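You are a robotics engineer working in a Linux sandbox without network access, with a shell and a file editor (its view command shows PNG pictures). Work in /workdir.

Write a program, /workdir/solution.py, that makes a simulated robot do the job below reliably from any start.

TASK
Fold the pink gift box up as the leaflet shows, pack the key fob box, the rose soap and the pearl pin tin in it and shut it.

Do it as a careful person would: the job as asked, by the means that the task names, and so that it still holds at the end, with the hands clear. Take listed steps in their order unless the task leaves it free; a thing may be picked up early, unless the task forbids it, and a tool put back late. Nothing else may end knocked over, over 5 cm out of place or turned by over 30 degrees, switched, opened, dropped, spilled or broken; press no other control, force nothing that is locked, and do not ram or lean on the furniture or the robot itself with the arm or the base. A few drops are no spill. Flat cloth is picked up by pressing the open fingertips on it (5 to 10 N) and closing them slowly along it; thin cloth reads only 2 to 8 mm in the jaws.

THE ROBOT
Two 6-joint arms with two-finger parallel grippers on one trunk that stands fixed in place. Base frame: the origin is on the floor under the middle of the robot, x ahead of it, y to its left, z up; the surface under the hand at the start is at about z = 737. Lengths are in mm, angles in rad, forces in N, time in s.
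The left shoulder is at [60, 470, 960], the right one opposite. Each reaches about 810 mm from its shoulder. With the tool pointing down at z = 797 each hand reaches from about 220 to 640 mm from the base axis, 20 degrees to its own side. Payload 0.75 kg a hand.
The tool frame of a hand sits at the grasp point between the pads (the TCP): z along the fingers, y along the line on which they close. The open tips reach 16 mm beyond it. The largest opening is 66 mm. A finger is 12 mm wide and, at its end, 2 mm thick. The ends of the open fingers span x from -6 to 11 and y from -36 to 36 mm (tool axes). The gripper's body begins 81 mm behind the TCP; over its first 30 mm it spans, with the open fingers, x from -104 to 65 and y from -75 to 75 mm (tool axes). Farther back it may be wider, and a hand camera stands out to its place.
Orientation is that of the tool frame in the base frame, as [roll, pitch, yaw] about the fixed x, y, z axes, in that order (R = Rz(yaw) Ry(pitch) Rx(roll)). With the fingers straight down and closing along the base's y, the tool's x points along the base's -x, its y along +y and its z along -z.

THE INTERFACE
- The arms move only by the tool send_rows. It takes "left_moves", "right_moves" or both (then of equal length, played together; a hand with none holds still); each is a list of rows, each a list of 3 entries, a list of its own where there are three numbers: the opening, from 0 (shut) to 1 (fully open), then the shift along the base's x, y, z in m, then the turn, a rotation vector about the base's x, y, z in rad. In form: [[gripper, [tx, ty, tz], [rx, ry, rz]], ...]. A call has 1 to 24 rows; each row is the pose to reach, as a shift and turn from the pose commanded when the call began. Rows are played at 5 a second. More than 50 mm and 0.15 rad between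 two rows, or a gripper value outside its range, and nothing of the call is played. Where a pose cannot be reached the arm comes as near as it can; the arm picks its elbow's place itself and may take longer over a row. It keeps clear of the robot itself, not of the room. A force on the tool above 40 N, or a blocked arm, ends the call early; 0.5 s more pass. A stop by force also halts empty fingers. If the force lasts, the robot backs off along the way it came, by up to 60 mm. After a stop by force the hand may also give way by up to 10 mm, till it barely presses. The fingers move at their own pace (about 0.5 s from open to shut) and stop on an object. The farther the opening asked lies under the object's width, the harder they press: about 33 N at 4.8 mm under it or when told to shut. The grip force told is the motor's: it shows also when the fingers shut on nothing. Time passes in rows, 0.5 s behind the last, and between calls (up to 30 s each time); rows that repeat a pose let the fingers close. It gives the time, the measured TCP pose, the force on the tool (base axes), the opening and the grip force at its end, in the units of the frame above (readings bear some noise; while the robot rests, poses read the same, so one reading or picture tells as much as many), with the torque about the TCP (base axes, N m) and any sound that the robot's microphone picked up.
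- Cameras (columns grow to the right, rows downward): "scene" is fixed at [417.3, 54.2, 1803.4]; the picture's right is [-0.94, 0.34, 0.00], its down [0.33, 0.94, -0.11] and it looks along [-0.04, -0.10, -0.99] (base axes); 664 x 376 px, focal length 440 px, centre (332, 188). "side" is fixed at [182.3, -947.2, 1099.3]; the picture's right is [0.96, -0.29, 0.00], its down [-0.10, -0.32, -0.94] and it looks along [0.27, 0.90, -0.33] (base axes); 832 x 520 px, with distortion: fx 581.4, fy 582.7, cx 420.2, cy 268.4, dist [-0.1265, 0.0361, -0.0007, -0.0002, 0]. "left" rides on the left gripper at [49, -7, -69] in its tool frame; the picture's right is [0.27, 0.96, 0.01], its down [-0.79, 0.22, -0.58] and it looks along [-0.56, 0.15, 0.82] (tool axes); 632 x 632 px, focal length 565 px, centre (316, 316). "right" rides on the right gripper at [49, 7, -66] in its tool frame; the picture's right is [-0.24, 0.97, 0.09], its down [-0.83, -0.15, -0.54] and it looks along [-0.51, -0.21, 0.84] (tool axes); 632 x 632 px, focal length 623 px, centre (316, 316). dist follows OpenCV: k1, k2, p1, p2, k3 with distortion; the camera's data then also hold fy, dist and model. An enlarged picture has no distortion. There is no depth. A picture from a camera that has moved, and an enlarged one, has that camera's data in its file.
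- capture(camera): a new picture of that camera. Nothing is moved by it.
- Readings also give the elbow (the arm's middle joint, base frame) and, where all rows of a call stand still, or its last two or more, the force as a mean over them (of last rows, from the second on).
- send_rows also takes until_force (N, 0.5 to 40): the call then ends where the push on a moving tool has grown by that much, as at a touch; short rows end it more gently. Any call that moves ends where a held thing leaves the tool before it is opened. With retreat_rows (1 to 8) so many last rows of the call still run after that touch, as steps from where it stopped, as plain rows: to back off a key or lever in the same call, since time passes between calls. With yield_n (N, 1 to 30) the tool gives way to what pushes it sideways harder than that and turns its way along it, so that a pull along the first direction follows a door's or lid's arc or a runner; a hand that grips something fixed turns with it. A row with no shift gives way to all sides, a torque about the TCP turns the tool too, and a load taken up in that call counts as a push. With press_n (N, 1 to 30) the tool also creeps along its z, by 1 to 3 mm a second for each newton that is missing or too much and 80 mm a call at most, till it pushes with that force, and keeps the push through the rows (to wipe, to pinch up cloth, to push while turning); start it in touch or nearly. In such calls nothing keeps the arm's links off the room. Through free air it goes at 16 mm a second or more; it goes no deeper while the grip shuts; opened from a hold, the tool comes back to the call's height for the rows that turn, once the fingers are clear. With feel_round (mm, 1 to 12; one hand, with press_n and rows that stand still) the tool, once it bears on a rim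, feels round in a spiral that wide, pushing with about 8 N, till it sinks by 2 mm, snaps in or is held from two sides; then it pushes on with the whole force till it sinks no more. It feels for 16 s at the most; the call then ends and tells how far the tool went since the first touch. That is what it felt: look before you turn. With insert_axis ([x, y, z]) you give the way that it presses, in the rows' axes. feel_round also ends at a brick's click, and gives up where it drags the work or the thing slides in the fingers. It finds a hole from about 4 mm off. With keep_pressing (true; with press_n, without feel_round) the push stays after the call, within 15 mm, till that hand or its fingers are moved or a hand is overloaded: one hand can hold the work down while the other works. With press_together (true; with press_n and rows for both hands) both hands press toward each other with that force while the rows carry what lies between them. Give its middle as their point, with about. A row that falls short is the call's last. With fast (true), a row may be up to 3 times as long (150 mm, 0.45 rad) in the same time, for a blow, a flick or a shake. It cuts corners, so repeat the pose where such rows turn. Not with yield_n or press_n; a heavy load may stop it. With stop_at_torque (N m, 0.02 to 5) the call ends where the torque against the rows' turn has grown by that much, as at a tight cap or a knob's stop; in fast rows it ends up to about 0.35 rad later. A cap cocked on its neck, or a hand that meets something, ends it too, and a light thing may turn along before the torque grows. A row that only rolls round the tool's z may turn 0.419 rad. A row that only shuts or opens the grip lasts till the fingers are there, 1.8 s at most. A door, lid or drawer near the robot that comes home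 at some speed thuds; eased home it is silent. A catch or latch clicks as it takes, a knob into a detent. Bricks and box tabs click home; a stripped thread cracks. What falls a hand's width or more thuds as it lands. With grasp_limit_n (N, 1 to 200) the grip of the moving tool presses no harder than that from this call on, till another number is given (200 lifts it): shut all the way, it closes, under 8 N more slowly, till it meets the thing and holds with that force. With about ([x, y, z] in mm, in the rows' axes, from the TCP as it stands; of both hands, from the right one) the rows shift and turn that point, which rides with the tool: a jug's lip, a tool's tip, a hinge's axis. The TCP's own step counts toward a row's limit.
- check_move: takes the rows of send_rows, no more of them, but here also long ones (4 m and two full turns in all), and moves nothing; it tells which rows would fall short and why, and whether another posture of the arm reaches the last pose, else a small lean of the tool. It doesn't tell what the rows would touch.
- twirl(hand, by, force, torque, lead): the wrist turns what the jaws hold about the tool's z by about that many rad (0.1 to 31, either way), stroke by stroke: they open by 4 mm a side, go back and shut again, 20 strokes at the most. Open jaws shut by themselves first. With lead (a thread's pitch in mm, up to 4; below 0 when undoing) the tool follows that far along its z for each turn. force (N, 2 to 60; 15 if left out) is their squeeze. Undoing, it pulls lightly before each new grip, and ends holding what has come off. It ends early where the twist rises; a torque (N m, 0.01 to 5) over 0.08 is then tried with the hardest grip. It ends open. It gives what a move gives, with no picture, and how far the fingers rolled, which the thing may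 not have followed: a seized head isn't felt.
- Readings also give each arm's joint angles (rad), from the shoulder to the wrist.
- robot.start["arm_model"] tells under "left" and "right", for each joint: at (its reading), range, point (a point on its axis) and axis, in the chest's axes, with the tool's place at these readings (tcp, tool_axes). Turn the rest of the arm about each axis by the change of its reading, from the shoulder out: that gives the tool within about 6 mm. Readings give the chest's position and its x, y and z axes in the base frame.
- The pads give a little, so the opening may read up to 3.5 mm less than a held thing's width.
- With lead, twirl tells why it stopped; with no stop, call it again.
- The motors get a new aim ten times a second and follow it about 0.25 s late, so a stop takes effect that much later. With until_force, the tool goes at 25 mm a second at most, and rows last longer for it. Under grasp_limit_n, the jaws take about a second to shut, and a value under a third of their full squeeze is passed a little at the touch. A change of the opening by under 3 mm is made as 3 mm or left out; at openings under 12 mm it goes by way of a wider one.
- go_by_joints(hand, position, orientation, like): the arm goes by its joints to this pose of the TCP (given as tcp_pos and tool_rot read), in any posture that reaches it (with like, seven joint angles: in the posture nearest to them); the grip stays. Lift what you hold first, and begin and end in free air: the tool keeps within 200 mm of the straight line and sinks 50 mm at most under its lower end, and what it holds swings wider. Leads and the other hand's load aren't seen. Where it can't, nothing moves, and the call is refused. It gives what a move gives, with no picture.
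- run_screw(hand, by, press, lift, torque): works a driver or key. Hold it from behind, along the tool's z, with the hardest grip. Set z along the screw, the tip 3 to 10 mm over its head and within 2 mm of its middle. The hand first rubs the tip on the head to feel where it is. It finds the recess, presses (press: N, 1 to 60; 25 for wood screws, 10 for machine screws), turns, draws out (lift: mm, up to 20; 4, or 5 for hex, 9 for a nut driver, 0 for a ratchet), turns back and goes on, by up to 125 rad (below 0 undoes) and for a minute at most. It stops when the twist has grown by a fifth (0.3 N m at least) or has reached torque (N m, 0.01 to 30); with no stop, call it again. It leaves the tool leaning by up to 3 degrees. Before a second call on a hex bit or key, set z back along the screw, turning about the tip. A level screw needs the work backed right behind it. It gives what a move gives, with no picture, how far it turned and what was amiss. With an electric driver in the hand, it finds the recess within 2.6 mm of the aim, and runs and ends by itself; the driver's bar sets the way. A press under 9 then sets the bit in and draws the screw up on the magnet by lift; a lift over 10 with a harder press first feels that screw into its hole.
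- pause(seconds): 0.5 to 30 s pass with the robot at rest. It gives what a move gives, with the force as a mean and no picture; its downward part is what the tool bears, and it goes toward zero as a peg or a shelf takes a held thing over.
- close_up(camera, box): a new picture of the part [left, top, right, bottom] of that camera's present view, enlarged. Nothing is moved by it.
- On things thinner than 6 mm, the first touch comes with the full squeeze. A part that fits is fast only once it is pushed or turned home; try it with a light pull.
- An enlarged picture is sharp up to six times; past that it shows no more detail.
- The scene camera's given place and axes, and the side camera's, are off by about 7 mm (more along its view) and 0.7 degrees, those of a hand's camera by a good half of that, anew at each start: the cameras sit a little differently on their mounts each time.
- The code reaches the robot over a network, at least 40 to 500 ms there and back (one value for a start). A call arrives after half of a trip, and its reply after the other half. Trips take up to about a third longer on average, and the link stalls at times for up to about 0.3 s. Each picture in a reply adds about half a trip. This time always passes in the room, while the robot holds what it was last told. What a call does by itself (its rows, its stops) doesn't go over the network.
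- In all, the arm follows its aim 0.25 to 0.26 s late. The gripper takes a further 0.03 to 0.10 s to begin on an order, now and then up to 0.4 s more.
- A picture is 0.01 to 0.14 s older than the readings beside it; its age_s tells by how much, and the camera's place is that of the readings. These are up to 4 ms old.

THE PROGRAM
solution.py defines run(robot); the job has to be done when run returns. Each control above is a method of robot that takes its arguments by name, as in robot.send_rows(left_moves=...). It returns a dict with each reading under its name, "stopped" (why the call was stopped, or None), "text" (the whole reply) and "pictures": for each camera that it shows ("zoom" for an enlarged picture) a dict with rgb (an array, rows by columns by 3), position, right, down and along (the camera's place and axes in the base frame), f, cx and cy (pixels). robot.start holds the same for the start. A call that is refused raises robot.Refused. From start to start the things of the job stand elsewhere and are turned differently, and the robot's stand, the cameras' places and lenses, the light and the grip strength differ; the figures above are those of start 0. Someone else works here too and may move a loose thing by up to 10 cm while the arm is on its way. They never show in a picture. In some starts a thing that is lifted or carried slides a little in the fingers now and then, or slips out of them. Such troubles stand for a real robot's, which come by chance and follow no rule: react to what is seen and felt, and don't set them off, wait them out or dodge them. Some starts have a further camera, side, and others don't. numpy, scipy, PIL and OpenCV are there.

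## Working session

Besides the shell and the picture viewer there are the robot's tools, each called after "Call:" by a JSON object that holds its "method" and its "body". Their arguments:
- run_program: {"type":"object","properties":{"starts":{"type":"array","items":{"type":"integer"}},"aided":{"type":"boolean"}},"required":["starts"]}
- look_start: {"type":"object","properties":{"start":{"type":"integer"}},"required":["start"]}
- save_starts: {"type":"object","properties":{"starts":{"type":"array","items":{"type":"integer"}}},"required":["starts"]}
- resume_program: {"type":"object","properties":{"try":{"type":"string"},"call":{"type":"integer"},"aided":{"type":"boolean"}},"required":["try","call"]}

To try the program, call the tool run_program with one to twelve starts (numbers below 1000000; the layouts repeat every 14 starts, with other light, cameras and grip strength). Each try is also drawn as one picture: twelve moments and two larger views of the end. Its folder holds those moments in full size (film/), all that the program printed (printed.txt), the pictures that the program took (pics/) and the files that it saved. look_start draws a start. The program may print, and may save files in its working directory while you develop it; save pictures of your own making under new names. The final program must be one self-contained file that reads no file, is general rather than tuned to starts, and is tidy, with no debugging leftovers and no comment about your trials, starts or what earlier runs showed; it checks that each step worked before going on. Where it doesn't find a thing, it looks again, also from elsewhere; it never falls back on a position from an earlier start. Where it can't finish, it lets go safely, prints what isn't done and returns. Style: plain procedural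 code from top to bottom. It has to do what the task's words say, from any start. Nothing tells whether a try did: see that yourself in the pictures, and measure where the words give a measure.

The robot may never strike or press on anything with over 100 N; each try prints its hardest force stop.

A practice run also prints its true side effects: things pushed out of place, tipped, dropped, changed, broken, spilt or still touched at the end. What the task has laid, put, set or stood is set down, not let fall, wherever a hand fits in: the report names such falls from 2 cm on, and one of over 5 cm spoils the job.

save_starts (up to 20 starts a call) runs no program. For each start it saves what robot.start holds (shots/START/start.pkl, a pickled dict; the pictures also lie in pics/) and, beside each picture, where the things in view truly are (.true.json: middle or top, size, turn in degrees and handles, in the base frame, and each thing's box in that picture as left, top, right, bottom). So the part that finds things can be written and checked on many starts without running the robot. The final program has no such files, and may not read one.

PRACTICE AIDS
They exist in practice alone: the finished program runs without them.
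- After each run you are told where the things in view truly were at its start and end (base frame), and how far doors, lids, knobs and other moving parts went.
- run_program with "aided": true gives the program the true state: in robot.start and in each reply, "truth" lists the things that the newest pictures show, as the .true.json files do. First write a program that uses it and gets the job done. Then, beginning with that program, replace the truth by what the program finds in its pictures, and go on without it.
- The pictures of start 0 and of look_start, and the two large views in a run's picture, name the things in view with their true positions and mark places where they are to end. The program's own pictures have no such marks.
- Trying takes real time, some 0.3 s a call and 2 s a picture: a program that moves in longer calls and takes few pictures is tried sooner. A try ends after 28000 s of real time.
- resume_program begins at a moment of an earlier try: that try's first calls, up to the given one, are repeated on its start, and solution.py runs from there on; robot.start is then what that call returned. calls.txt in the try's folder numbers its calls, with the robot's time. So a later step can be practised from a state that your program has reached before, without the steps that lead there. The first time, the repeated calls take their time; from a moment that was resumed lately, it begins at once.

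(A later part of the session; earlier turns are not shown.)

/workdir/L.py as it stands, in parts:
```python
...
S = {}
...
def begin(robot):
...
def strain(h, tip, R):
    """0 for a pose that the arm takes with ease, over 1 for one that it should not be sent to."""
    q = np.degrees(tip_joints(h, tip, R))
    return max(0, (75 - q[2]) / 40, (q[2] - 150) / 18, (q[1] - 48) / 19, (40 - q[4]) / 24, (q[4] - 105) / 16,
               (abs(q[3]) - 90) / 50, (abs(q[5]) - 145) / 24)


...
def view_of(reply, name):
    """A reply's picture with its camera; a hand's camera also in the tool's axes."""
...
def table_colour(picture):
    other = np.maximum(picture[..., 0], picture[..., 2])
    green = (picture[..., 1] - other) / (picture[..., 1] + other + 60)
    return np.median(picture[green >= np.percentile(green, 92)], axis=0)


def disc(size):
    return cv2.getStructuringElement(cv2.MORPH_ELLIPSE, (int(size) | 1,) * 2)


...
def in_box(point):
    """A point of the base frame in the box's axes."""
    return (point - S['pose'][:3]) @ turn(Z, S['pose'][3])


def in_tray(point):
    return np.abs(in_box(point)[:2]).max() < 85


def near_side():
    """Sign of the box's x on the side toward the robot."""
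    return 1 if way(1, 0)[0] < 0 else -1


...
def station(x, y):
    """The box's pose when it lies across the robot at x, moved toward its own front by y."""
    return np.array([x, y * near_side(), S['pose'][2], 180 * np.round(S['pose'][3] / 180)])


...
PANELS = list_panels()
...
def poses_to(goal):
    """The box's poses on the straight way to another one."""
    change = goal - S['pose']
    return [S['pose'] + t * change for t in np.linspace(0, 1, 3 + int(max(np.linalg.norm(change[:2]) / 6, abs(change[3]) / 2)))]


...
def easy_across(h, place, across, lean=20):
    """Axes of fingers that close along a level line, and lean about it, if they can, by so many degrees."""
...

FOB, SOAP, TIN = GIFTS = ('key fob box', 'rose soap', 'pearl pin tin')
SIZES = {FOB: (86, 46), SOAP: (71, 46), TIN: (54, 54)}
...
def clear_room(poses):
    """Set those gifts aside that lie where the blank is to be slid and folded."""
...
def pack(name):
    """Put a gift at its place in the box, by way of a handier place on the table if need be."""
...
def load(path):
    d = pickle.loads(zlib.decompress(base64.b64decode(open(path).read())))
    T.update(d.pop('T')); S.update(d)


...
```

```bash
cd /workdir && cat > t5.py <<'E'
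import L
from L import *
import json,glob,time,sys
class Rb: pass
for s in [int(a) for a in sys.argv[1:]]:
    tt={}
    for f in glob.glob('shots/%d/pics/*.true.json'%s):
        for t in json.load(open(f))['things']: tt[t['name']]=t
    r=Rb(); r.start=pickle.load(open('shots/%d/start.pkl'%s,'rb')); begin(r)
    v=view_of(r.start,'scene'); S['table']={'scene':table_colour(v['rgb'])}; L.scene_view=lambda *a:v; v['rgb'][cv2.dilate(np.uint8(v['rgb'].max(2)<0.6*S['table']['scene'][1]),disc(9))>0]=S['table']['scene']
    b=tt['pink gift box']; S['pose']=np.r_[b['centre'][:2],737,b['yaw']%360]; S['angle']={k:0 for k in PANELS}
    S['gifts']={g:dict(name=g,place=np.r_[tt[g]['centre'][:2],737],yaw=tt[g]['yaw']) for g in GIFTS}
    goal = station(392, np.clip(S['pose'][1] * near_side(), -30, -10))
    def fake(gift,h,path):
        R=path[-1][1]; S['gifts'][gift['name']]=dict(gift,place=np.r_[path[-1][0][:2],737],yaw=np.degrees(np.arctan2(R[1,1],R[0,1]))+90); print(S['note'],gift['place'][:2].round(),'->',path[-1][0][:2].round())
    L.carry=fake; L.find_gift=lambda n:S['gifts'][n]; L.look=lambda:0; L.packed=lambda n: in_tray(S['gifts'][n]['place'])
    def hd(h,p,*a):
        S['g']=[g for g in S['gifts'].values() if np.linalg.norm((g['place']-p)[:2])<1][0]; S['goal'][h]=(p,None,None); print('     strain',strain(h,p,easy_across(h,p,a[0])))
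    def ps(h,pt): S['g']['place']=np.r_[pt[0][:2],737]
    L.hold_down=hd; L.push=ps; L.let_go=L.park=lambda *a:0
    print('start',s); t0=time.time()
    try:
        clear_room(poses_to(goal) + [station(365, 0)])
        S['pose']=station(356, -12 * np.sign(in_box(S['gifts'][FOB]['place'])[1])); S['angle']={k:90 for k in PANELS}; S['angle'].update(base=0,back=38,lid=22,flap=49)
        for g in GIFTS: pack(g)
    except RuntimeError as e: print(e)
    print('   %.1fs'%(time.time()-t0))
E
python3 t5.py 0 1 2 3 4 5 6 7 8 9 10 11 12 13 | sed -E 's/ +/ /g; s/\[ /[/g; s/\.([] ])/\1/g; s/plan //; s/key fob box/fob/; s/rose //; s/pearl pin //'
```

```text
start 0
 tin left cost 0.03 tilt 0 spin -2 lane [434 447 488 498] 0.2 [434 153] -> [498 232]
 fob left cost 0.32 tilt 10 spin -30 lane [333 328 310 306] 0.2 [333 129] -> [306 292]
 fob left cost 0.60 tilt 10 spin 90 lane [306 323 377 389] 0.2 [306 292] -> [389 10]
 soap left cost 0.16 tilt 0 spin 53 lane [409 391 332 319] 0.2 [409 252] -> [319 36]
 tin left cost 0.37 tilt -10 spin -30 lane [498 463 350 324] 0.2 [498 232] -> [324 -28]
 1.2s
start 1
 soap left cost 0.07 tilt 0 spin 0 lane [444 443 439 438] 0.2 [444 217] -> [438 256]
 fob left cost 0.17 tilt 10 spin 0 lane [354 347 323 318] 0.2 [354 151] -> [318 268]
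 fob left cost 0.65 tilt 10 spin 134 lane [318 332 378 389] 0.2 [318 268] -> [389 10]
 soap left cost 0.11 tilt 0 spin -8 lane [438 414 337 319] 0.2 [438 256] -> [319 36]
 tin left cost 0.36 tilt -10 spin -30 lane [528 487 355 324] 0.2 [528 192] -> [324 -28]
 0.4s
start 2
 fob left cost 0.64 tilt -10 spin -2 lane [602 559 421 389] 0.2 [602 343] -> [389 10]
 soap left cost 0.11 tilt 0 spin 9 lane [484 451 344 319] 0.2 [484 272] -> [319 36]
 tin left cost 0.44 tilt -10 spin 10 lane [412 394 337 324] 0.2 [412 308] -> [324 -28]
 0.2s
start 3
 fob left cost 0.55 tilt 10 spin 44 lane [388 388 389 389] 0.2 [388 256] -> [389 10]
 soap left cost 0.14 tilt 0 spin -29 lane [474 443 342 319] 0.2 [569 128] -> [474 220]
 soap left cost 0.14 tilt 0 spin -29 lane [474 443 342 319] 0.2 [474 220] -> [319 36]
 tin left cost 0.38 tilt -10 spin -50 lane [581 530 363 324] 0.2 [581 265] -> [324 -28]
 0.3s
start 4
 fob left cost 0.61 tilt 10 spin 96 lane [404 401 391 389] 0.2 [404 385] -> [389 10]
 soap left cost 0.12 tilt 0 spin -16 lane [523 482 350 319] 0.2 [523 276] -> [319 36]
 tin left cost 0.58 tilt 10 spin 90 lane [251 266 313 324] 0.2 [251 241] -> [324 -28]
 0.2s
start 5
 soap left cost 0.24 tilt 10 spin 0 lane [412 405 383 378] 0.2 [412 236] -> [378 352]
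 fob left cost 0.68 tilt 10 spin 158 lane [277 299 372 389] 0.2 [277 271] -> [389 10]
 soap left cost 0.37 tilt 0 spin 78 lane [378 366 328 319] 0.2 [378 352] -> [319 36]
 tin left cost 0.36 tilt -10 spin -30 lane [502 466 351 324] 0.2 [502 215] -> [324 -28]
 0.3s
start 6
 tin left cost 0.19 tilt 10 spin 3 lane [294 296 304 306] 0.2 [294 162] -> [306 244]
 fob left cost 0.52 tilt -10 spin 32 lane [519 493 408 389] 0.2 [519 209] -> [389 10]
 soap left cost 0.18 tilt 0 spin 62 lane [421 401 334 319] 0.2 [421 330] -> [319 36]
 tin left cost 0.52 tilt -10 spin 50 lane [306 310 321 324] 0.2 [306 244] -> [324 -28]
 1.1s
start 7
 tin right cost 0.36 tilt -10 spin 22 lane [529 520 492 486] 0.2 [529 -186] -> [486 -404]
 soap right cost 1.34 tilt 40 spin -60 lane [537 532 514 510] 0.2 [537 -26] -> [510 -500]
 fob left cost 0.07 tilt 0 spin 0 lane [377 399 470 486] 0.2 [377 89] -> [486 244]
 fob left cost 0.47 tilt -10 spin -82 lane [486 467 404 389] 0.2 [486 244] -> [389 10]
 soap right cost 1.02 tilt 0 spin 44 lane [510 545 545 319] 0.2 [510 -500] -> [319 36]
 tin right cost 0.12 tilt 0 spin 50 lane [486 545 545 324] 0 [486 -404] -> [324 -28]
 1.4s
start 8
 tin left cost 0.94 tilt -20 spin 46 lane [529 520 492 486] 0.2 [529 56] -> [486 220]
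 soap left cost 0.25 tilt 10 spin 0 lane [327 325 319 318] 0.2 [327 167] -> [318 256]
 DRAW fob left [-7 36 0]
 strain 0.27235237161132736
 fob left cost 2.16 tilt -10 spin -141 lane [582 543 418 389] 0.2 [582 196] -> [389 10]
 soap left cost 0.31 tilt 0 spin -11 lane [318 318 319 319] 0.2 [318 256] -> [319 36]
 tin left cost 0.36 tilt -10 spin -30 lane [486 454 348 324] 0.2 [486 220] -> [324 -28]
 1.6s
start 9
 fob left cost 0.03 tilt 0 spin 0 lane [476 478 484 486] 0.2 [476 358] -> [486 412]
 soap left cost 0.29 tilt 10 spin 30 lane [387 383 369 366] 0.2 [387 352] -> [366 412]
 fob left cost 0.71 tilt -10 spin -94 lane [486 545 545 389] 0 [486 412] -> [389 14]
 soap left cost 0.55 tilt 0 spin 59 lane [366 545 545 319] 0.2 [366 412] -> [319 -12]
 tin left cost 0.50 tilt 10 spin -70 lane [265 545 545 324] 0 [265 401] -> [324 52]
 0.6s
start 10
 fob left cost 0.46 tilt -10 spin -69 lane [507 483 407 389] 0.2 [507 230] -> [389 10]
 soap left cost 0.80 tilt 0 spin 55 lane [295 300 315 319] 0.2 [295 312] -> [319 36]
 tin left cost 0.44 tilt -10 spin 10 lane [400 385 335 324] 0.2 [400 308] -> [324 -28]
 0.2s
start 11
 tin left cost 1.97 tilt 40 spin -13 lane [547 530 475 462] 0.2 [547 -18] -> [462 232]
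 soap left cost 0.26 tilt 10 spin 0 lane [275 281 301 306] 0.2 [275 159] -> [306 256]
 fob left cost 0.54 tilt -10 spin -8 lane [556 523 414 389] 0.2 [556 201] -> [389 10]
 soap left cost 0.50 tilt 0 spin 108 lane [306 309 317 319] 0.2 [306 256] -> [319 36]
 tin left cost 0.36 tilt -10 spin -30 lane [462 434 345 324] 0.2 [462 232] -> [324 -28]
 0.6s
start 12
 fob left cost 0.56 tilt 10 spin 52 lane [408 404 392 389] 0.2 [408 305] -> [389 10]
 soap left cost 0.20 tilt 0 spin 86 lane [515 476 348 319] 0.2 [515 251] -> [319 36]
 tin left cost 2.74 tilt -20 spin -70 lane [687 614 378 324] 0.2 [687 258] -> [324 -28]
 0.1s
start 13
 soap left cost 0.05 tilt 0 spin 0 lane [476 476 474 474] 0.2 [476 221] -> [474 256]
 tin left cost 0.19 tilt 10 spin 18 lane [267 275 300 306] 0.2 [267 47] -> [306 244]
 fob left cost 0.93 tilt -10 spin -12 lane [577 539 417 389] 0.2 [577 200] -> [389 10]
 soap left cost 0.11 tilt 0 spin 2 lane [474 443 342 319] 0.2 [474 256] -> [319 36]
 tin left cost 0.52 tilt -10 spin 50 lane [306 310 321 324] 0.2 [306 244] -> [324 -28]
 1.6s
```

Call:
{"method": "run_program", "body": {"starts": [2,3,5,8,10,11,12,13,7,9], "aided": true}}

```text
start 2: the program ran to its end; ended at 732 s after 374 calls; force stops 0; side effects: order box front is still touched; order box inner is still touched; picture: runs/072_start2/film.png
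truly, at the start (base frame, mm): pink gift box middle [387.0, -42.0, 735.0], turned 152.0 degrees; key fob box middle [602.0, 343.0, 743.0], turned -88.0 degrees; pink gift box inside top [386.0, -44.0, 736.0], turned 152.0 degrees; rose soap middle [484.0, 272.0, 743.0], turned 171.0 degrees; pearl pin tin middle [412.0, 308.0, 742.0], turned 148.0 degrees; pink gift box back wall middle [336.0, -137.0, 735.0], turned to -0.0 degrees (shut 90.0, open 0.0); pink gift box right side middle [288.0, 11.0, 735.0], turned to -0.0 degrees (shut 90.0, open 0.0); pink gift box right back ear middle [237.0, -83.0, 735.0], turned to 0.0 degrees (shut 90.0, open 0.0); pink gift box left side middle [487.0, -96.0, 735.0], turned to -0.0 degrees (shut 90.0, open 0.0); pink gift box front wall middle [439.0, 53.0, 735.0], turned to -0.0 degrees (shut 90.0, open 0.0); pink gift box left back ear middle [436.0, -190.0, 735.0], turned to 0.0 degrees (shut 90.0, open 0.0); pink gift box right front ear middle [339.0, 106.0, 735.0], turned to -0.0 degrees (shut 90.0, open 0.0); pink gift box wall top middle [453.0, 80.0, 735.0], turned to -0.0 degrees (shut 90.0, open 0.0); pink gift box lid middle [287.0, -228.0, 735.0], turned to 0.0 degrees (shut 90.0, open 0.0); pink gift box left front ear middle [538.0, -1.0, 735.0], turned to -0.0 degrees (shut 90.0, open 0.0); pink gift box right lid wing middle [195.0, -183.0, 735.0], turned to 0.0 degrees (shut 90.0, open 0.0)
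truly, at the end (base frame, mm): pink gift box middle [345.0, 582.0, 995.0], turned -148.0 degrees; key fob box middle [602.0, 343.0, 743.0], turned -88.0 degrees; pink gift box inside top [347.0, 580.0, 995.0], turned -148.0 degrees; rose soap middle [484.0, 272.0, 743.0], turned 171.0 degrees; pearl pin tin middle [412.0, 308.0, 742.0], turned 148.0 degrees; pink gift box front wall middle [313.0, 632.0, 1058.0], turned to 88.6 degrees (shut 90.0, open 0.0); pink gift box inner wall middle [322.0, 617.0, 1057.0], turned to 108.7 degrees (shut 90.0, open 0.0); pink gift box wall top middle [320.0, 618.0, 1082.0], turned to 47.4 degrees (shut 90.0, open 0.0); pink gift box right front ear middle [265.0, 598.0, 1055.0], turned to 89.5 degrees (shut 90.0, open 0.0); pink gift box left front ear middle [364.0, 659.0, 1058.0], turned to 89.5 degrees (shut 90.0, open 0.0); pink gift box right side middle [278.0, 525.0, 1016.0], turned to 88.2 degrees (shut 90.0, open 0.0); pink gift box left side middle [426.0, 617.0, 1021.0], turned to 88.2 degrees (shut 90.0, open 0.0); pink gift box right back ear middle [341.0, 479.0, 978.0], turned to 82.9 degrees (shut 90.0, open 0.0); pink gift box left back ear middle [440.0, 541.0, 981.0], turned to 83.0 degrees (shut 90.0, open 0.0); pink gift box back wall middle [397.0, 502.0, 944.0], turned to 1.0 degrees (shut 90.0, open 0.0); pink gift box lid middle [446.0, 425.0, 895.0], turned to -0.3 degrees (shut 90.0, open 0.0)
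truly, parts that move: pink gift box back wall turns from 90 (shut) to 0 (open) degrees: -0 at the start, -1.6 to 16.3 on the way, 1 at the end; pink gift box right side turns from 90 (shut) to 0 (open) degrees: -0 at the start, -0 to 157.6 on the way, 88.2 at the end; pink gift box right back ear turns from 90 (shut) to 0 (open) degrees: 0 at the start, -56.7 to 155.4 on the way, 82.9 at the end; pink gift box left side turns from 90 (shut) to 0 (open) degrees: -0 at the start, -0 to 156.5 on the way, 88.2 at the end; pink gift box front wall turns from 90 (shut) to 0 (open) degrees: -0 at the start, -3 to 91.2 on the way, 88.6 at the end; pink gift box left back ear turns from 90 (shut) to 0 (open) degrees: 0 at the start, -52.9 to 155.8 on the way, 83 at the end; pink gift box right front ear turns from 90 (shut) to 0 (open) degrees: -0 at the start, -56.6 to 158.6 on the way, 89.5 at the end; pink gift box wall top turns from 90 (shut) to 0 (open) degrees: -0 at the start, -0.1 to 60.4 on the way, 47.4 at the end
                                                                                                                                                                                                                                                                                                                                                                                                                                                                                                                                                                                                                                                                                                                                                                                                                                                                                                                                                                                                                                                                                                                                                                                                                                                                                                                                                                                                                      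                                                                                                                                                                                                                                                                                                                                                                                                                                                                                                                                                                                                                                                                                                                                                                                                                                                                                                                                                                                                                                                                                                                                                                            .

start 3: the program ran to its end; ended at 913 s after 420 calls; force stops 1, the hardest at 40 N; side effects: none; picture: runs/072_start3/film.png
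truly, at the start (base frame, mm): pink gift box middle [395.0, -35.0, 739.0], turned 170.0 degrees; key fob box middle [388.0, 256.0, 747.0], turned -134.0 degrees; pink gift box inside top [395.0, -37.0, 741.0], turned 170.0 degrees; rose soap middle [569.0, 128.0, 747.0], turned -1.0 degrees; pearl pin tin middle [581.0, 265.0, 748.0], turned -14.0 degrees; pink gift box right side middle [284.0, -17.0, 739.0], turned to -0.0 degrees (shut 90.0, open 0.0); pink gift box back wall middle [377.0, -142.0, 739.0], turned to -0.0 degrees (shut 90.0, open 0.0); pink gift box right back ear middle [266.0, -123.0, 739.0], turned to 0.0 degrees (shut 90.0, open 0.0); pink gift box front wall middle [414.0, 71.0, 739.0], turned to -0.0 degrees (shut 90.0, open 0.0); pink gift box right front ear middle [302.0, 89.0, 739.0], turned to -0.0 degrees (shut 90.0, open 0.0); pink gift box inner wall middle [423.0, 130.0, 739.0], turned to -0.0 degrees (shut 90.0, open 0.0); pink gift box left side middle [507.0, -54.0, 739.0], turned to -0.0 degrees (shut 90.0, open 0.0); pink gift box wall top middle [419.0, 101.0, 739.0], turned to -0.0 degrees (shut 90.0, open 0.0); pink gift box left back ear middle [489.0, -160.0, 739.0], turned to 0.0 degrees (shut 90.0, open 0.0); pink gift box left front ear middle [525.0, 52.0, 739.0], turned to -0.0 degrees (shut 90.0, open 0.0); pink gift box lid middle [360.0, -244.0, 739.0], turned to 0.0 degrees (shut 90.0, open 0.0)
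truly, at the end (base frame, mm): pink gift box middle [302.0, 632.0, 739.0], turned -146.0 degrees; key fob box middle [388.0, 257.0, 747.0], turned -134.0 degrees; pink gift box inside top [303.0, 630.0, 741.0], turned -146.0 degrees; rose soap middle [586.0, 141.0, 747.0], turned -8.0 degrees; pearl pin tin middle [581.0, 265.0, 748.0], turned -14.0 degrees; pink gift box inner wall middle [249.0, 709.0, 796.0], turned to 74.8 degrees (shut 90.0, open 0.0); pink gift box wall top middle [236.0, 729.0, 782.0], turned to 33.2 degrees (shut 90.0, open 0.0); pink gift box right side middle [230.0, 583.0, 766.0], turned to 88.7 degrees (shut 90.0, open 0.0); pink gift box right back ear middle [300.0, 532.0, 766.0], turned to 84.4 degrees (shut 90.0, open 0.0); pink gift box left side middle [373.0, 680.0, 766.0], turned to 90.0 degrees (shut 90.0, open 0.0); pink gift box left back ear middle [395.0, 597.0, 766.0], turned to 84.0 degrees (shut 90.0, open 0.0); pink gift box right front ear middle [209.0, 666.0, 766.0], turned to 85.9 degrees (shut 90.0, open 0.0); pink gift box left front ear middle [304.0, 730.0, 766.0], turned to 87.1 degrees (shut 90.0, open 0.0); pink gift box front wall middle [246.0, 714.0, 759.0], turned to 48.3 degrees (shut 90.0, open 0.0); grey plug middle [332.0, -579.0, 744.0], turned -7.0 degrees; pink gift box back wall middle [363.0, 542.0, 739.0], turned to 0.1 degrees (shut 90.0, open 0.0)
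truly, parts that move: pink gift box right side turns from 90 (shut) to 0 (open) degrees: -0 at the start, -0 to 151.9 on the way, 88.7 at the end; pink gift box back wall turns from 90 (shut) to 0 (open) degrees: -0 at the start, -2.6 to 1.7 on the way, 0.1 at the end; pink gift box right back ear turns from 90 (shut) to 0 (open) degrees: 0 at the start, -39.8 to 156.7 on the way, 84.4 at the end; pink gift box front wall turns from 90 (shut) to 0 (open) degrees: -0 at the start, -2.5 to 90.6 on the way, 48.3 at the end; pink gift box right front ear turns from 90 (shut) to 0 (open) degrees: -0 at the start, -41.1 to 156 on the way, 85.9 at the end; pink gift box inner wall turns from 90 (shut) to 0 (open) degrees: -0 at the start, -0 to 133.1 on the way, 74.8 at the end; pink gift box left side turns from 90 (shut) to 0 (open) degrees: -0 at the start, -0 to 160.9 on the way, 90 at the end; pink gift box wall top turns from 90 (shut) to 0 (open) degrees: -0 at the start, -0.2 to 60 on the way, 33.2 at the end
                                                                                                                                                                                                                                                                                                                                                                                                                                                                                                                                                                                                                                                                                                                                                                                                                                                                                                                                                                                                                                                                                                                                                                                                                                                                                                                                                                                                                            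                                                                                                                                                                                                                                                                                                                                                                                                                                                                                                                                                                                                                                                                                                                                                                                                                                                                                                                                                                                                                                                                                                                                                                      .

start 5: the program ran to its end; ended at 1033 s after 495 calls; force stops 0; side effects: none; picture: runs/072_start5/film.png
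truly, at the start (base frame, mm): pink gift box middle [409.0, -80.0, 735.0], turned 147.0 degrees; key fob box middle [277.0, 271.0, 743.0], turned 112.0 degrees; pink gift box inside top [409.0, -82.0, 736.0], turned 147.0 degrees; rose soap middle [412.0, 236.0, 743.0], turned -78.0 degrees; pearl pin tin middle [502.0, 215.0, 743.0], turned 73.0 degrees; pink gift box right side middle [314.0, -19.0, 735.0], turned to -0.0 degrees (shut 90.0, open 0.0); pink gift box right back ear middle [256.0, -109.0, 735.0], turned to 0.0 degrees (shut 90.0, open 0.0); pink gift box back wall middle [351.0, -171.0, 735.0], turned to -0.0 degrees (shut 90.0, open 0.0); pink gift box right front ear middle [373.0, 71.0, 735.0], turned to -0.0 degrees (shut 90.0, open 0.0); pink gift box right lid wing middle [207.0, -205.0, 735.0], turned to 0.0 degrees (shut 90.0, open 0.0); pink gift box front wall middle [468.0, 11.0, 735.0], turned to -0.0 degrees (shut 90.0, open 0.0); pink gift box lid middle [295.0, -258.0, 735.0], turned to 0.0 degrees (shut 90.0, open 0.0); pink gift box wall top middle [485.0, 36.0, 735.0], turned to -0.0 degrees (shut 90.0, open 0.0); pink gift box left side middle [504.0, -142.0, 735.0], turned to -0.0 degrees (shut 90.0, open 0.0); pink gift box inner wall middle [500.0, 60.0, 735.0], turned to -0.0 degrees (shut 90.0, open 0.0); pink gift box left back ear middle [446.0, -232.0, 735.0], turned to 0.0 degrees (shut 90.0, open 0.0)
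truly, at the end (base frame, mm): pink gift box middle [357.0, 90.0, 735.0], turned 179.0 degrees; key fob box middle [391.0, 82.0, 746.0], turned 88.0 degrees; pink gift box inside top [357.0, 88.0, 736.0], turned 179.0 degrees; rose soap middle [318.0, 111.0, 746.0], turned -1.0 degrees; pearl pin tin middle [324.0, 51.0, 746.0], turned 43.0 degrees
truly, parts that move: pink gift box right side turns from 90 (shut) to 0 (open) degrees: -0 at the start, -0 to 150.2 on the way, 89.2 at the end; pink gift box right back ear turns from 90 (shut) to 0 (open) degrees: 0 at the start, -35.9 to 157.4 on the way, 86.3 at the end; pink gift box back wall turns from 90 (shut) to 0 (open) degrees: -0 at the start, -1.9 to 64.9 on the way, 38.6 at the end; pink gift box right front ear turns from 90 (shut) to 0 (open) degrees: -0 at the start, -32.1 to 157.9 on the way, 89.6 at the end; pink gift box right lid wing turns from 90 (shut) to 0 (open) degrees: 0 at the start, 0 to 148.4 on the way, 85.2 at the end; pink gift box front wall turns from 90 (shut) to 0 (open) degrees: -0 at the start, -2.5 to 90.6 on the way, 89.6 at the end; pink gift box lid turns from 90 (shut) to 0 (open) degrees: 0 at the start, -1.5 to 67.9 on the way, 42.8 at the end; pink gift box wall top turns from 90 (shut) to 0 (open) degrees: -0 at the start, -0.1 to 80.2 on the way, 76.3 at the end
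                                                                                                                                                                                                                                                                                                                                                                                                                                                                                                                                                                                                                                                                                                                                                                                                                                                                                                                                                                                                                                                                                                                                                                                                                                                                                                                                                                                                                                                                                                                                                                                                                                                                                                                                                                                                                                                                                                                                                                                                                                                                                                                                                                                                                                                                                                                                                                                                                                                                                                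                                                                                                  .

start 8: the program ran to its end; ended at 1001 s after 534 calls; force stops 1, the hardest at 40 N; side effects: none; picture: runs/072_start8/film.png
truly, at the start (base frame, mm): pink gift box middle [423.0, -93.0, 734.0], turned -143.0 degrees; key fob box middle [589.0, 160.0, 742.0], turned 51.0 degrees; pink gift box inside top [424.0, -95.0, 735.0], turned -143.0 degrees; rose soap middle [327.0, 167.0, 743.0], turned 11.0 degrees; pearl pin tin middle [529.0, 56.0, 741.0], turned -84.0 degrees; pink gift box right side middle [332.0, -161.0, 734.0], turned to 0.0 degrees (shut 90.0, open 0.0); pink gift box right front ear middle [268.0, -75.0, 734.0], turned to -0.0 degrees (shut 90.0, open 0.0); pink gift box front wall middle [358.0, -7.0, 734.0], turned to -0.0 degrees (shut 90.0, open 0.0); pink gift box wall top middle [340.0, 17.0, 734.0], turned to -0.0 degrees (shut 90.0, open 0.0); pink gift box right back ear middle [397.0, -247.0, 734.0], turned to 0.0 degrees (shut 90.0, open 0.0); pink gift box inner wall middle [323.0, 41.0, 734.0], turned to -0.0 degrees (shut 90.0, open 0.0); pink gift box back wall middle [488.0, -180.0, 734.0], turned to -0.0 degrees (shut 90.0, open 0.0); pink gift box left front ear middle [449.0, 60.0, 734.0], turned to -0.0 degrees (shut 90.0, open 0.0); pink gift box left side middle [514.0, -26.0, 734.0], turned to -0.0 degrees (shut 90.0, open 0.0); pink gift box right lid wing middle [469.0, -327.0, 734.0], turned to 0.0 degrees (shut 90.0, open 0.0); pink gift box left back ear middle [578.0, -112.0, 734.0], turned to 0.0 degrees (shut 90.0, open 0.0)
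truly, at the end (base frame, mm): pink gift box middle [377.0, -26.0, 734.0], turned 174.0 degrees; key fob box middle [589.0, 160.0, 742.0], turned 51.0 degrees; pink gift box inside top [377.0, -27.0, 735.0], turned 174.0 degrees; rose soap middle [374.0, 254.0, 743.0], turned 10.0 degrees; pearl pin tin middle [502.0, 198.0, 741.0], turned -114.0 degrees; grey plug middle [406.0, -715.0, 738.0], turned 0.0 degrees
truly, parts that move: pink gift box right side turns from 90 (shut) to 0 (open) degrees: 0 at the start, 0 to 154.5 on the way, 85.7 at the end; pink gift box right front ear turns from 90 (shut) to 0 (open) degrees: -0 at the start, -45.6 to 154.4 on the way, 83.5 at the end; pink gift box front wall turns from 90 (shut) to 0 (open) degrees: -0 at the start, -2.7 to 83.7 on the way, 23.8 at the end; pink gift box wall top turns from 90 (shut) to 0 (open) degrees: -0 at the start, -0.4 to 21.3 on the way, 8.1 at the end; pink gift box right back ear turns from 90 (shut) to 0 (open) degrees: 0 at the start, -45.9 to 152.2 on the way, 82.8 at the end; pink gift box inner wall turns from 90 (shut) to 0 (open) degrees: -0 at the start, -0 to 111.4 on the way, 59.1 at the end; pink gift box back wall turns from 90 (shut) to 0 (open) degrees: -0 at the start, -1.6 to 0.7 on the way, -0 at the end; pink gift box left front ear turns from 90 (shut) to 0 (open) degrees: -0 at the start, -73.1 to 155.9 on the way, 83.2 at the end
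                                                                                                                                                                                                                                                                                                                                                                                                                                                                                                                                                                                                                                                                                                                                                                                                                                                                                                                                                                                                                                                                                                                                                                                                                                                                                                                                                                                                                                                                                                                                                                                                                                                                                                                                                                                                                                                                                                                                                                                                                                                                                                                                                                                                                                                                                                                                                                                                                                                                                                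                                                                                                  .

start 10: the program ran to its end; ended at 357 s after 183 calls; force stops 0; side effects: none; picture: runs/072_start10/film.png
truly, at the start (base frame, mm): pink gift box middle [401.0, -68.0, 739.0], turned 150.0 degrees; key fob box middle [507.0, 230.0, 747.0], turned -21.0 degrees; pink gift box inside top [400.0, -70.0, 740.0], turned 150.0 degrees; rose soap middle [295.0, 312.0, 747.0], turned 125.0 degrees; pearl pin tin middle [400.0, 308.0, 746.0], turned 67.0 degrees; pink gift box back wall middle [347.0, -162.0, 739.0], turned to -0.0 degrees (shut 90.0, open 0.0); pink gift box right side middle [303.0, -12.0, 739.0], turned to -0.0 degrees (shut 90.0, open 0.0); pink gift box right back ear middle [250.0, -105.0, 739.0], turned to 0.0 degrees (shut 90.0, open 0.0); pink gift box front wall middle [455.0, 26.0, 739.0], turned to -0.0 degrees (shut 90.0, open 0.0); pink gift box left side middle [499.0, -125.0, 739.0], turned to -0.0 degrees (shut 90.0, open 0.0); pink gift box right front ear middle [357.0, 81.0, 739.0], turned to -0.0 degrees (shut 90.0, open 0.0); pink gift box left back ear middle [446.0, -218.0, 739.0], turned to 0.0 degrees (shut 90.0, open 0.0); pink gift box lid middle [296.0, -252.0, 739.0], turned to 0.0 degrees (shut 90.0, open 0.0); pink gift box wall top middle [470.0, 51.0, 739.0], turned to -0.0 degrees (shut 90.0, open 0.0); pink gift box right lid wing middle [206.0, -204.0, 739.0], turned to 0.0 degrees (shut 90.0, open 0.0); pink gift box inner wall middle [485.0, 77.0, 739.0], turned to -0.0 degrees (shut 90.0, open 0.0)
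truly, at the end (base frame, mm): pink gift box middle [401.0, -68.0, 739.0], turned 150.0 degrees; key fob box middle [507.0, 230.0, 747.0], turned -21.0 degrees; pink gift box inside top [400.0, -70.0, 740.0], turned 150.0 degrees; rose soap middle [295.0, 312.0, 747.0], turned 125.0 degrees; pearl pin tin middle [400.0, 308.0, 746.0], turned 67.0 degrees; grey plug middle [221.0, -563.0, 743.0], turned -6.0 degrees; pink gift box lid flap middle [247.0, -337.0, 739.0], turned to 0.0 degrees (shut 90.0, open 0.0)
truly, parts that move: pink gift box back wall turns from 90 (shut) to 0 (open) degrees: -0 at the start, -0 to -0 on the way, -0 at the end; pink gift box right side turns from 90 (shut) to 0 (open) degrees: -0 at the start, -0 to -0 on the way, -0 at the end; pink gift box right back ear turns from 90 (shut) to 0 (open) degrees: 0 at the start, 0 to 0 on the way, 0 at the end; pink gift box front wall turns from 90 (shut) to 0 (open) degrees: -0 at the start, -0 to -0 on the way, -0 at the end; pink gift box left side turns from 90 (shut) to 0 (open) degrees: -0 at the start, -0 to -0 on the way, -0 at the end; pink gift box right front ear turns from 90 (shut) to 0 (open) degrees: -0 at the start, -0 to -0 on the way, -0 at the end; pink gift box left back ear turns from 90 (shut) to 0 (open) degrees: 0 at the start, 0 to 0 on the way, 0 at the end; pink gift box lid turns from 90 (shut) to 0 (open) degrees: 0 at the start, 0 to 0 on the way, 0 at the end
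                                                                                                                                                                                                                                                                                                                                                                                                                                                                                                                                                                                                                                                                                                                                                                                                                                                                                                                                                                                                                                                                                                                                                                                                                                                                                                                                                                                                                                                                                                                                                                                                                                                                                                                                                                                                                                                                                                                                                                                                                                                                                                                                                                                                                                                                                                                                                                                                                                                                                                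                                                                                                  .

start 11: the program ran to its end; ended at 772 s after 395 calls; force stops 1, the hardest at 40 N; side effects: order box front is still touched; order box inner is still touched; picture: runs/072_start11/film.png
truly, at the start (base frame, mm): pink gift box middle [351.0, -132.0, 734.0], turned -169.0 degrees; key fob box middle [556.0, 201.0, 742.0], turned -82.0 degrees; pink gift box inside top [352.0, -134.0, 736.0], turned -169.0 degrees; rose soap middle [275.0, 159.0, 743.0], turned -108.0 degrees; pearl pin tin middle [547.0, -18.0, 743.0], turned -163.0 degrees; pink gift box front wall middle [331.0, -26.0, 734.0], turned to -0.0 degrees (shut 90.0, open 0.0); pink gift box right side middle [240.0, -153.0, 734.0], turned to -0.0 degrees (shut 90.0, open 0.0); pink gift box wall top middle [325.0, 4.0, 734.0], turned to -0.0 degrees (shut 90.0, open 0.0); pink gift box left side middle [462.0, -110.0, 734.0], turned to -0.0 degrees (shut 90.0, open 0.0); pink gift box right front ear middle [220.0, -48.0, 734.0], turned to -0.0 degrees (shut 90.0, open 0.0); pink gift box back wall middle [372.0, -238.0, 734.0], turned to -0.0 degrees (shut 90.0, open 0.0); pink gift box inner wall middle [320.0, 33.0, 734.0], turned to -0.0 degrees (shut 90.0, open 0.0); pink gift box left front ear middle [442.0, -5.0, 734.0], turned to -0.0 degrees (shut 90.0, open 0.0); pink gift box right back ear middle [261.0, -259.0, 734.0], turned to 0.0 degrees (shut 90.0, open 0.0); pink gift box left back ear middle [483.0, -216.0, 734.0], turned to 0.0 degrees (shut 90.0, open 0.0); pink gift box lid middle [391.0, -339.0, 734.0], turned to 0.0 degrees (shut 90.0, open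 0.0)
truly, at the end (base frame, mm): pink gift box middle [315.0, 593.0, 977.0], turned -147.0 degrees; key fob box middle [556.0, 201.0, 742.0], turned -82.0 degrees; pink gift box inside top [316.0, 591.0, 977.0], turned -147.0 degrees; rose soap middle [306.0, 259.0, 743.0], turned -108.0 degrees; pearl pin tin middle [456.0, 243.0, 743.0], turned 177.0 degrees; pink gift box wall top middle [296.0, 618.0, 1071.0], turned to 43.7 degrees (shut 90.0, open 0.0); pink gift box front wall middle [286.0, 634.0, 1049.0], turned to 86.6 degrees (shut 90.0, open 0.0); pink gift box inner wall middle [298.0, 615.0, 1046.0], turned to 101.8 degrees (shut 90.0, open 0.0); pink gift box left front ear middle [337.0, 661.0, 1047.0], turned to 89.4 degrees (shut 90.0, open 0.0); pink gift box right front ear middle [240.0, 599.0, 1044.0], turned to 89.4 degrees (shut 90.0, open 0.0); pink gift box left side middle [396.0, 625.0, 1001.0], turned to 89.8 degrees (shut 90.0, open 0.0); pink gift box right side middle [250.0, 532.0, 995.0], turned to 89.2 degrees (shut 90.0, open 0.0); pink gift box left back ear middle [408.0, 556.0, 950.0], turned to 82.9 degrees (shut 90.0, open 0.0); pink gift box right back ear middle [311.0, 493.0, 947.0], turned to 82.2 degrees (shut 90.0, open 0.0); pink gift box back wall middle [363.0, 522.0, 911.0], turned to -1.0 degrees (shut 90.0, open 0.0); pink gift box lid middle [408.0, 455.0, 846.0], turned to -0.2 degrees (shut 90.0, open 0.0)
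truly, parts that move: pink gift box front wall turns from 90 (shut) to 0 (open) degrees: -0 at the start, -4.5 to 90.6 on the way, 86.6 at the end; pink gift box right side turns from 90 (shut) to 0 (open) degrees: -0 at the start, -0 to 157 on the way, 89.2 at the end; pink gift box wall top turns from 90 (shut) to 0 (open) degrees: -0 at the start, -0.1 to 61.2 on the way, 43.7 at the end; pink gift box left side turns from 90 (shut) to 0 (open) degrees: -0 at the start, -0 to 157.3 on the way, 89.8 at the end; pink gift box right front ear turns from 90 (shut) to 0 (open) degrees: -0 at the start, -54.6 to 158.3 on the way, 89.4 at the end; pink gift box back wall turns from 90 (shut) to 0 (open) degrees: -0 at the start, -2.8 to 1.9 on the way, -1 at the end; pink gift box inner wall turns from 90 (shut) to 0 (open) degrees: -0 at the start, -0 to 129.9 on the way, 101.8 at the end; pink gift box left front ear turns from 90 (shut) to 0 (open) degrees: -0 at the start, -55.3 to 156.5 on the way, 89.4 at the end
                                                                                                                                                                                                                                                                                                                                                                                                                                                                                                                                                                                                                                                                                                                                                                                                                                                                                                                                                                                                                                                                                                                                                                                                                                                                                                                                                                                                                       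                                                                                                                                                                                                                                                                                                                                                                                                                                                                                                                                                                                                                                                                                                                                                                                                                                                                                                                                                                                                                                                                                                                                                                           .

start 12: the program ran to its end; ended at 758 s after 368 calls; force stops 0; side effects: order box front is still touched; order box inner is still touched; picture: runs/072_start12/film.png
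truly, at the start (base frame, mm): pink gift box middle [404.0, -80.0, 742.0], turned -169.0 degrees; key fob box middle [408.0, 305.0, 751.0], turned -142.0 degrees; pink gift box inside top [404.0, -82.0, 744.0], turned -169.0 degrees; rose soap middle [515.0, 251.0, 750.0], turned 94.0 degrees; pearl pin tin middle [687.0, 258.0, 750.0], turned 76.0 degrees; pink gift box inner wall middle [371.0, 84.0, 742.0], turned to -0.0 degrees (shut 90.0, open 0.0); pink gift box wall top middle [377.0, 55.0, 742.0], turned to -0.0 degrees (shut 90.0, open 0.0); pink gift box left front ear middle [493.0, 47.0, 742.0], turned to -0.0 degrees (shut 90.0, open 0.0); pink gift box right side middle [293.0, -103.0, 742.0], turned to 0.0 degrees (shut 90.0, open 0.0); pink gift box front wall middle [382.0, 26.0, 742.0], turned to -0.0 degrees (shut 90.0, open 0.0); pink gift box right front ear middle [272.0, 3.0, 742.0], turned to -0.0 degrees (shut 90.0, open 0.0); pink gift box right back ear middle [314.0, -208.0, 742.0], turned to 0.0 degrees (shut 90.0, open 0.0); pink gift box back wall middle [425.0, -187.0, 742.0], turned to -0.0 degrees (shut 90.0, open 0.0); pink gift box right lid wing middle [346.0, -311.0, 742.0], turned to 0.0 degrees (shut 90.0, open 0.0); pink gift box left side middle [515.0, -58.0, 742.0], turned to -0.0 degrees (shut 90.0, open 0.0); pink gift box lid middle [445.0, -288.0, 742.0], turned to 0.0 degrees (shut 90.0, open 0.0)
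truly, at the end (base frame, mm): pink gift box middle [329.0, 577.0, 1003.0], turned -147.0 degrees; key fob box middle [408.0, 305.0, 751.0], turned -142.0 degrees; pink gift box inside top [330.0, 575.0, 1004.0], turned -147.0 degrees; rose soap middle [515.0, 251.0, 750.0], turned 94.0 degrees; pearl pin tin middle [687.0, 258.0, 750.0], turned 76.0 degrees; pink gift box front wall middle [292.0, 627.0, 1064.0], turned to 89.1 degrees (shut 90.0, open 0.0); pink gift box inner wall middle [300.0, 615.0, 1063.0], turned to 115.4 degrees (shut 90.0, open 0.0); pink gift box wall top middle [299.0, 614.0, 1088.0], turned to 45.7 degrees (shut 90.0, open 0.0); pink gift box left front ear middle [342.0, 655.0, 1065.0], turned to 89.6 degrees (shut 90.0, open 0.0); pink gift box right front ear middle [246.0, 594.0, 1058.0], turned to 89.6 degrees (shut 90.0, open 0.0); pink gift box left side middle [406.0, 613.0, 1032.0], turned to 90.4 degrees (shut 90.0, open 0.0); pink gift box right side middle [261.0, 520.0, 1022.0], turned to 90.2 degrees (shut 90.0, open 0.0); pink gift box right back ear middle [327.0, 476.0, 987.0], turned to 84.3 degrees (shut 90.0, open 0.0); pink gift box left back ear middle [423.0, 538.0, 994.0], turned to 83.3 degrees (shut 90.0, open 0.0); pink gift box back wall middle [383.0, 498.0, 955.0], turned to -1.2 degrees (shut 90.0, open 0.0); pink gift box lid middle [435.0, 423.0, 906.0], turned to -0.3 degrees (shut 90.0, open 0.0)
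truly, parts that move: pink gift box inner wall turns from 90 (shut) to 0 (open) degrees: -0 at the start, -0 to 137 on the way, 115.4 at the end; pink gift box wall top turns from 90 (shut) to 0 (open) degrees: -0 at the start, -0.1 to 60.1 on the way, 45.7 at the end; pink gift box left front ear turns from 90 (shut) to 0 (open) degrees: -0 at the start, -59.8 to 155.8 on the way, 89.6 at the end; pink gift box right side turns from 90 (shut) to 0 (open) degrees: 0 at the start, 0 to 153.8 on the way, 90.2 at the end; pink gift box front wall turns from 90 (shut) to 0 (open) degrees: -0 at the start, -2.7 to 90.6 on the way, 89.1 at the end; pink gift box right front ear turns from 90 (shut) to 0 (open) degrees: -0 at the start, -43.6 to 158 on the way, 89.6 at the end; pink gift box right back ear turns from 90 (shut) to 0 (open) degrees: 0 at the start, -43.7 to 158.3 on the way, 84.3 at the end; pink gift box back wall turns from 90 (shut) to 0 (open) degrees: -0 at the start, -1.9 to 1 on the way, -1.2 at the end
                                                                                                                                                                                                                                                                                                                                                                                                                                                                                                                                                                                                                                                                                                                                                                                                                                                                                                                                                                                                                                                                                                                                                                                                                                                                                                                                                                                                                    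                                                                                                                                                                                                                                                                                                                                                                                                                                                                                                                                                                                                                                                                                                                                                                                                                                                                                                                                                                                                                                                                                                                                                                              .

start 13: the program ran to its end; ended at 823 s after 375 calls; force stops 0; side effects: none; picture: runs/072_start13/film.png
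truly, at the start (base frame, mm): pink gift box middle [465.0, -59.0, 737.0], turned -176.0 degrees; key fob box middle [577.0, 200.0, 745.0], turned 102.0 degrees; pink gift box inside top [466.0, -60.0, 738.0], turned -176.0 degrees; rose soap middle [476.0, 221.0, 745.0], turned 178.0 degrees; pearl pin tin middle [267.0, 47.0, 745.0], turned -42.0 degrees; pink gift box right front ear middle [346.0, 42.0, 737.0], turned to -0.0 degrees (shut 90.0, open 0.0); pink gift box right side middle [353.0, -66.0, 737.0], turned to -0.0 degrees (shut 90.0, open 0.0); pink gift box right back ear middle [359.0, -173.0, 737.0], turned to 0.0 degrees (shut 90.0, open 0.0); pink gift box inner wall middle [455.0, 109.0, 737.0], turned to -0.0 degrees (shut 90.0, open 0.0); pink gift box wall top middle [457.0, 79.0, 737.0], turned to -0.0 degrees (shut 90.0, open 0.0); pink gift box front wall middle [459.0, 49.0, 737.0], turned to -0.0 degrees (shut 90.0, open 0.0); pink gift box back wall middle [472.0, -167.0, 737.0], turned to -0.0 degrees (shut 90.0, open 0.0); pink gift box right lid wing middle [376.0, -279.0, 737.0], turned to 0.0 degrees (shut 90.0, open 0.0); pink gift box lid middle [479.0, -270.0, 737.0], turned to 0.0 degrees (shut 90.0, open 0.0); pink gift box left front ear middle [572.0, 56.0, 737.0], turned to -0.0 degrees (shut 90.0, open 0.0); pink gift box left side middle [578.0, -52.0, 737.0], turned to -0.0 degrees (shut 90.0, open 0.0)
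truly, at the end (base frame, mm): pink gift box middle [295.0, 617.0, 737.0], turned -145.0 degrees; key fob box middle [577.0, 202.0, 745.0], turned 103.0 degrees; pink gift box inside top [296.0, 615.0, 738.0], turned -145.0 degrees; rose soap middle [476.0, 221.0, 745.0], turned 178.0 degrees; pearl pin tin middle [321.0, 249.0, 745.0], turned -42.0 degrees; pink gift box inner wall middle [242.0, 694.0, 794.0], turned to 72.9 degrees (shut 90.0, open 0.0); pink gift box wall top middle [228.0, 713.0, 780.0], turned to 33.5 degrees (shut 90.0, open 0.0); pink gift box right side middle [223.0, 568.0, 763.0], turned to 89.9 degrees (shut 90.0, open 0.0); pink gift box right front ear middle [202.0, 650.0, 763.0], turned to 87.0 degrees (shut 90.0, open 0.0); pink gift box left front ear middle [297.0, 715.0, 763.0], turned to 87.1 degrees (shut 90.0, open 0.0); pink gift box left side middle [366.0, 666.0, 763.0], turned to 90.0 degrees (shut 90.0, open 0.0); pink gift box front wall middle [238.0, 698.0, 757.0], turned to 48.7 degrees (shut 90.0, open 0.0); pink gift box right back ear middle [293.0, 518.0, 763.0], turned to 84.5 degrees (shut 90.0, open 0.0); pink gift box left back ear middle [388.0, 582.0, 763.0], turned to 82.8 degrees (shut 90.0, open 0.0); grey plug middle [384.0, -682.0, 741.0], turned 6.0 degrees; pink gift box back wall middle [356.0, 528.0, 737.0], turned to 0.1 degrees (shut 90.0, open 0.0)
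truly, parts that move: pink gift box right front ear turns from 90 (shut) to 0 (open) degrees: -0 at the start, -61.5 to 158.4 on the way, 87 at the end; pink gift box right side turns from 90 (shut) to 0 (open) degrees: -0 at the start, -0 to 158.7 on the way, 89.9 at the end; pink gift box right back ear turns from 90 (shut) to 0 (open) degrees: 0 at the start, -61.8 to 156.3 on the way, 84.5 at the end; pink gift box inner wall turns from 90 (shut) to 0 (open) degrees: -0 at the start, -0 to 130.7 on the way, 72.9 at the end; pink gift box wall top turns from 90 (shut) to 0 (open) degrees: -0 at the start, -0.1 to 60.3 on the way, 33.5 at the end; pink gift box front wall turns from 90 (shut) to 0 (open) degrees: -0 at the start, -5 to 90.6 on the way, 48.7 at the end; pink gift box back wall turns from 90 (shut) to 0 (open) degrees: -0 at the start, -1.5 to 1.5 on the way, 0.1 at the end; pink gift box right lid wing turns from 90 (shut) to 0 (open) degrees: 0 at the start, 0 to 0.5 on the way, 0.4 at the end
                                                                                                                                                                                                                                                                                                                                                                                                                                                                                                                                                                                                                                                                                                                                                                                                                                                                                                                                                                                                                                                                                                                                                                                                                                                                                                                                                                                                                          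                                                                                                                                                                                                                                                                                                                                                                                                                                                                                                                                                                                                                                                                                                                                                                                                                                                                                                                                                                                                                                                                                                                                                                        .

start 7: the program ran to its end; ended at 824 s after 435 calls; force stops 0; side effects: none; picture: runs/072_start7/film.png
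truly, at the start (base frame, mm): pink gift box middle [326.0, -194.0, 737.0], turned 157.0 degrees; key fob box middle [377.0, 89.0, 746.0], turned 172.0 degrees; pink gift box inside top [325.0, -196.0, 738.0], turned 157.0 degrees; rose soap middle [537.0, -26.0, 745.0], turned 16.0 degrees; pearl pin tin middle [529.0, -186.0, 745.0], turned 82.0 degrees; pink gift box left back ear middle [387.0, -337.0, 737.0], turned to 0.0 degrees (shut 90.0, open 0.0); pink gift box left side middle [430.0, -238.0, 737.0], turned to -0.0 degrees (shut 90.0, open 0.0); pink gift box back wall middle [283.0, -294.0, 737.0], turned to -0.0 degrees (shut 90.0, open 0.0); pink gift box left lid wing middle [336.0, -432.0, 737.0], turned to 0.0 degrees (shut 90.0, open 0.0); pink gift box left front ear middle [472.0, -139.0, 737.0], turned to -0.0 degrees (shut 90.0, open 0.0); box leaflet middle [521.0, -542.0, 868.0], turned -131.0 degrees; pink gift box lid middle [243.0, -388.0, 737.0], turned to 0.0 degrees (shut 90.0, open 0.0); pink gift box front wall middle [368.0, -94.0, 737.0], turned to -0.0 degrees (shut 90.0, open 0.0); pink gift box right front ear middle [264.0, -51.0, 737.0], turned to -0.0 degrees (shut 90.0, open 0.0); pink gift box wall top middle [380.0, -67.0, 737.0], turned to -0.0 degrees (shut 90.0, open 0.0); pink gift box right back ear middle [180.0, -249.0, 737.0], turned to 0.0 degrees (shut 90.0, open 0.0)
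truly, at the end (base frame, mm): pink gift box middle [373.0, -9.0, 737.0], turned 175.0 degrees; key fob box middle [492.0, 245.0, 746.0], turned 172.0 degrees; pink gift box inside top [373.0, -11.0, 738.0], turned 175.0 degrees; rose soap middle [576.0, -278.0, 745.0], turned -43.0 degrees; pearl pin tin middle [334.0, -531.0, 745.0], turned 122.0 degrees; box leaflet middle [534.0, -555.0, 868.0], turned -128.0 degrees
truly, parts that move: pink gift box left back ear turns from 90 (shut) to 0 (open) degrees: 0 at the start, -63.7 to 155.2 on the way, 83.1 at the end; pink gift box left side turns from 90 (shut) to 0 (open) degrees: -0 at the start, -0 to 159.9 on the way, 82.3 at the end; pink gift box back wall turns from 90 (shut) to 0 (open) degrees: -0 at the start, -3.2 to 16.2 on the way, 0 at the end; pink gift box left lid wing turns from 90 (shut) to 0 (open) degrees: 0 at the start, 0 to 0.1 on the way, 0.1 at the end; pink gift box left front ear turns from 90 (shut) to 0 (open) degrees: -0 at the start, -63.5 to 155.6 on the way, 83.9 at the end; pink gift box lid turns from 90 (shut) to 0 (open) degrees: 0 at the start, -0.4 to 3.1 on the way, -0 at the end; pink gift box front wall turns from 90 (shut) to 0 (open) degrees: -0 at the start, -2.6 to 96.4 on the way, 65.7 at the end; pink gift box right front ear turns from 90 (shut) to 0 (open) degrees: -0 at the start, -48.4 to 159.5 on the way, 85 at the end
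                                                                                                                                                                                                                                                                                                                                                                                                                                                                                                                                                                                                                                                                                                                                                                                                                                                                                                                                                                                                                                                                                                                                                                                                                                                                                                                                                                                                                                                                                                                                                                                                                                                                                                                                                                                                                                                                                                                                                                                                                                                                                                                                                                                                                                                                                                                                                                                                                                                                                                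                                                                                                  .

start 9: the program ran to its end; ended at 1189 s after 540 calls; force stops 1, the hardest at 45 N; side effects: none; picture: runs/072_start9/film.png
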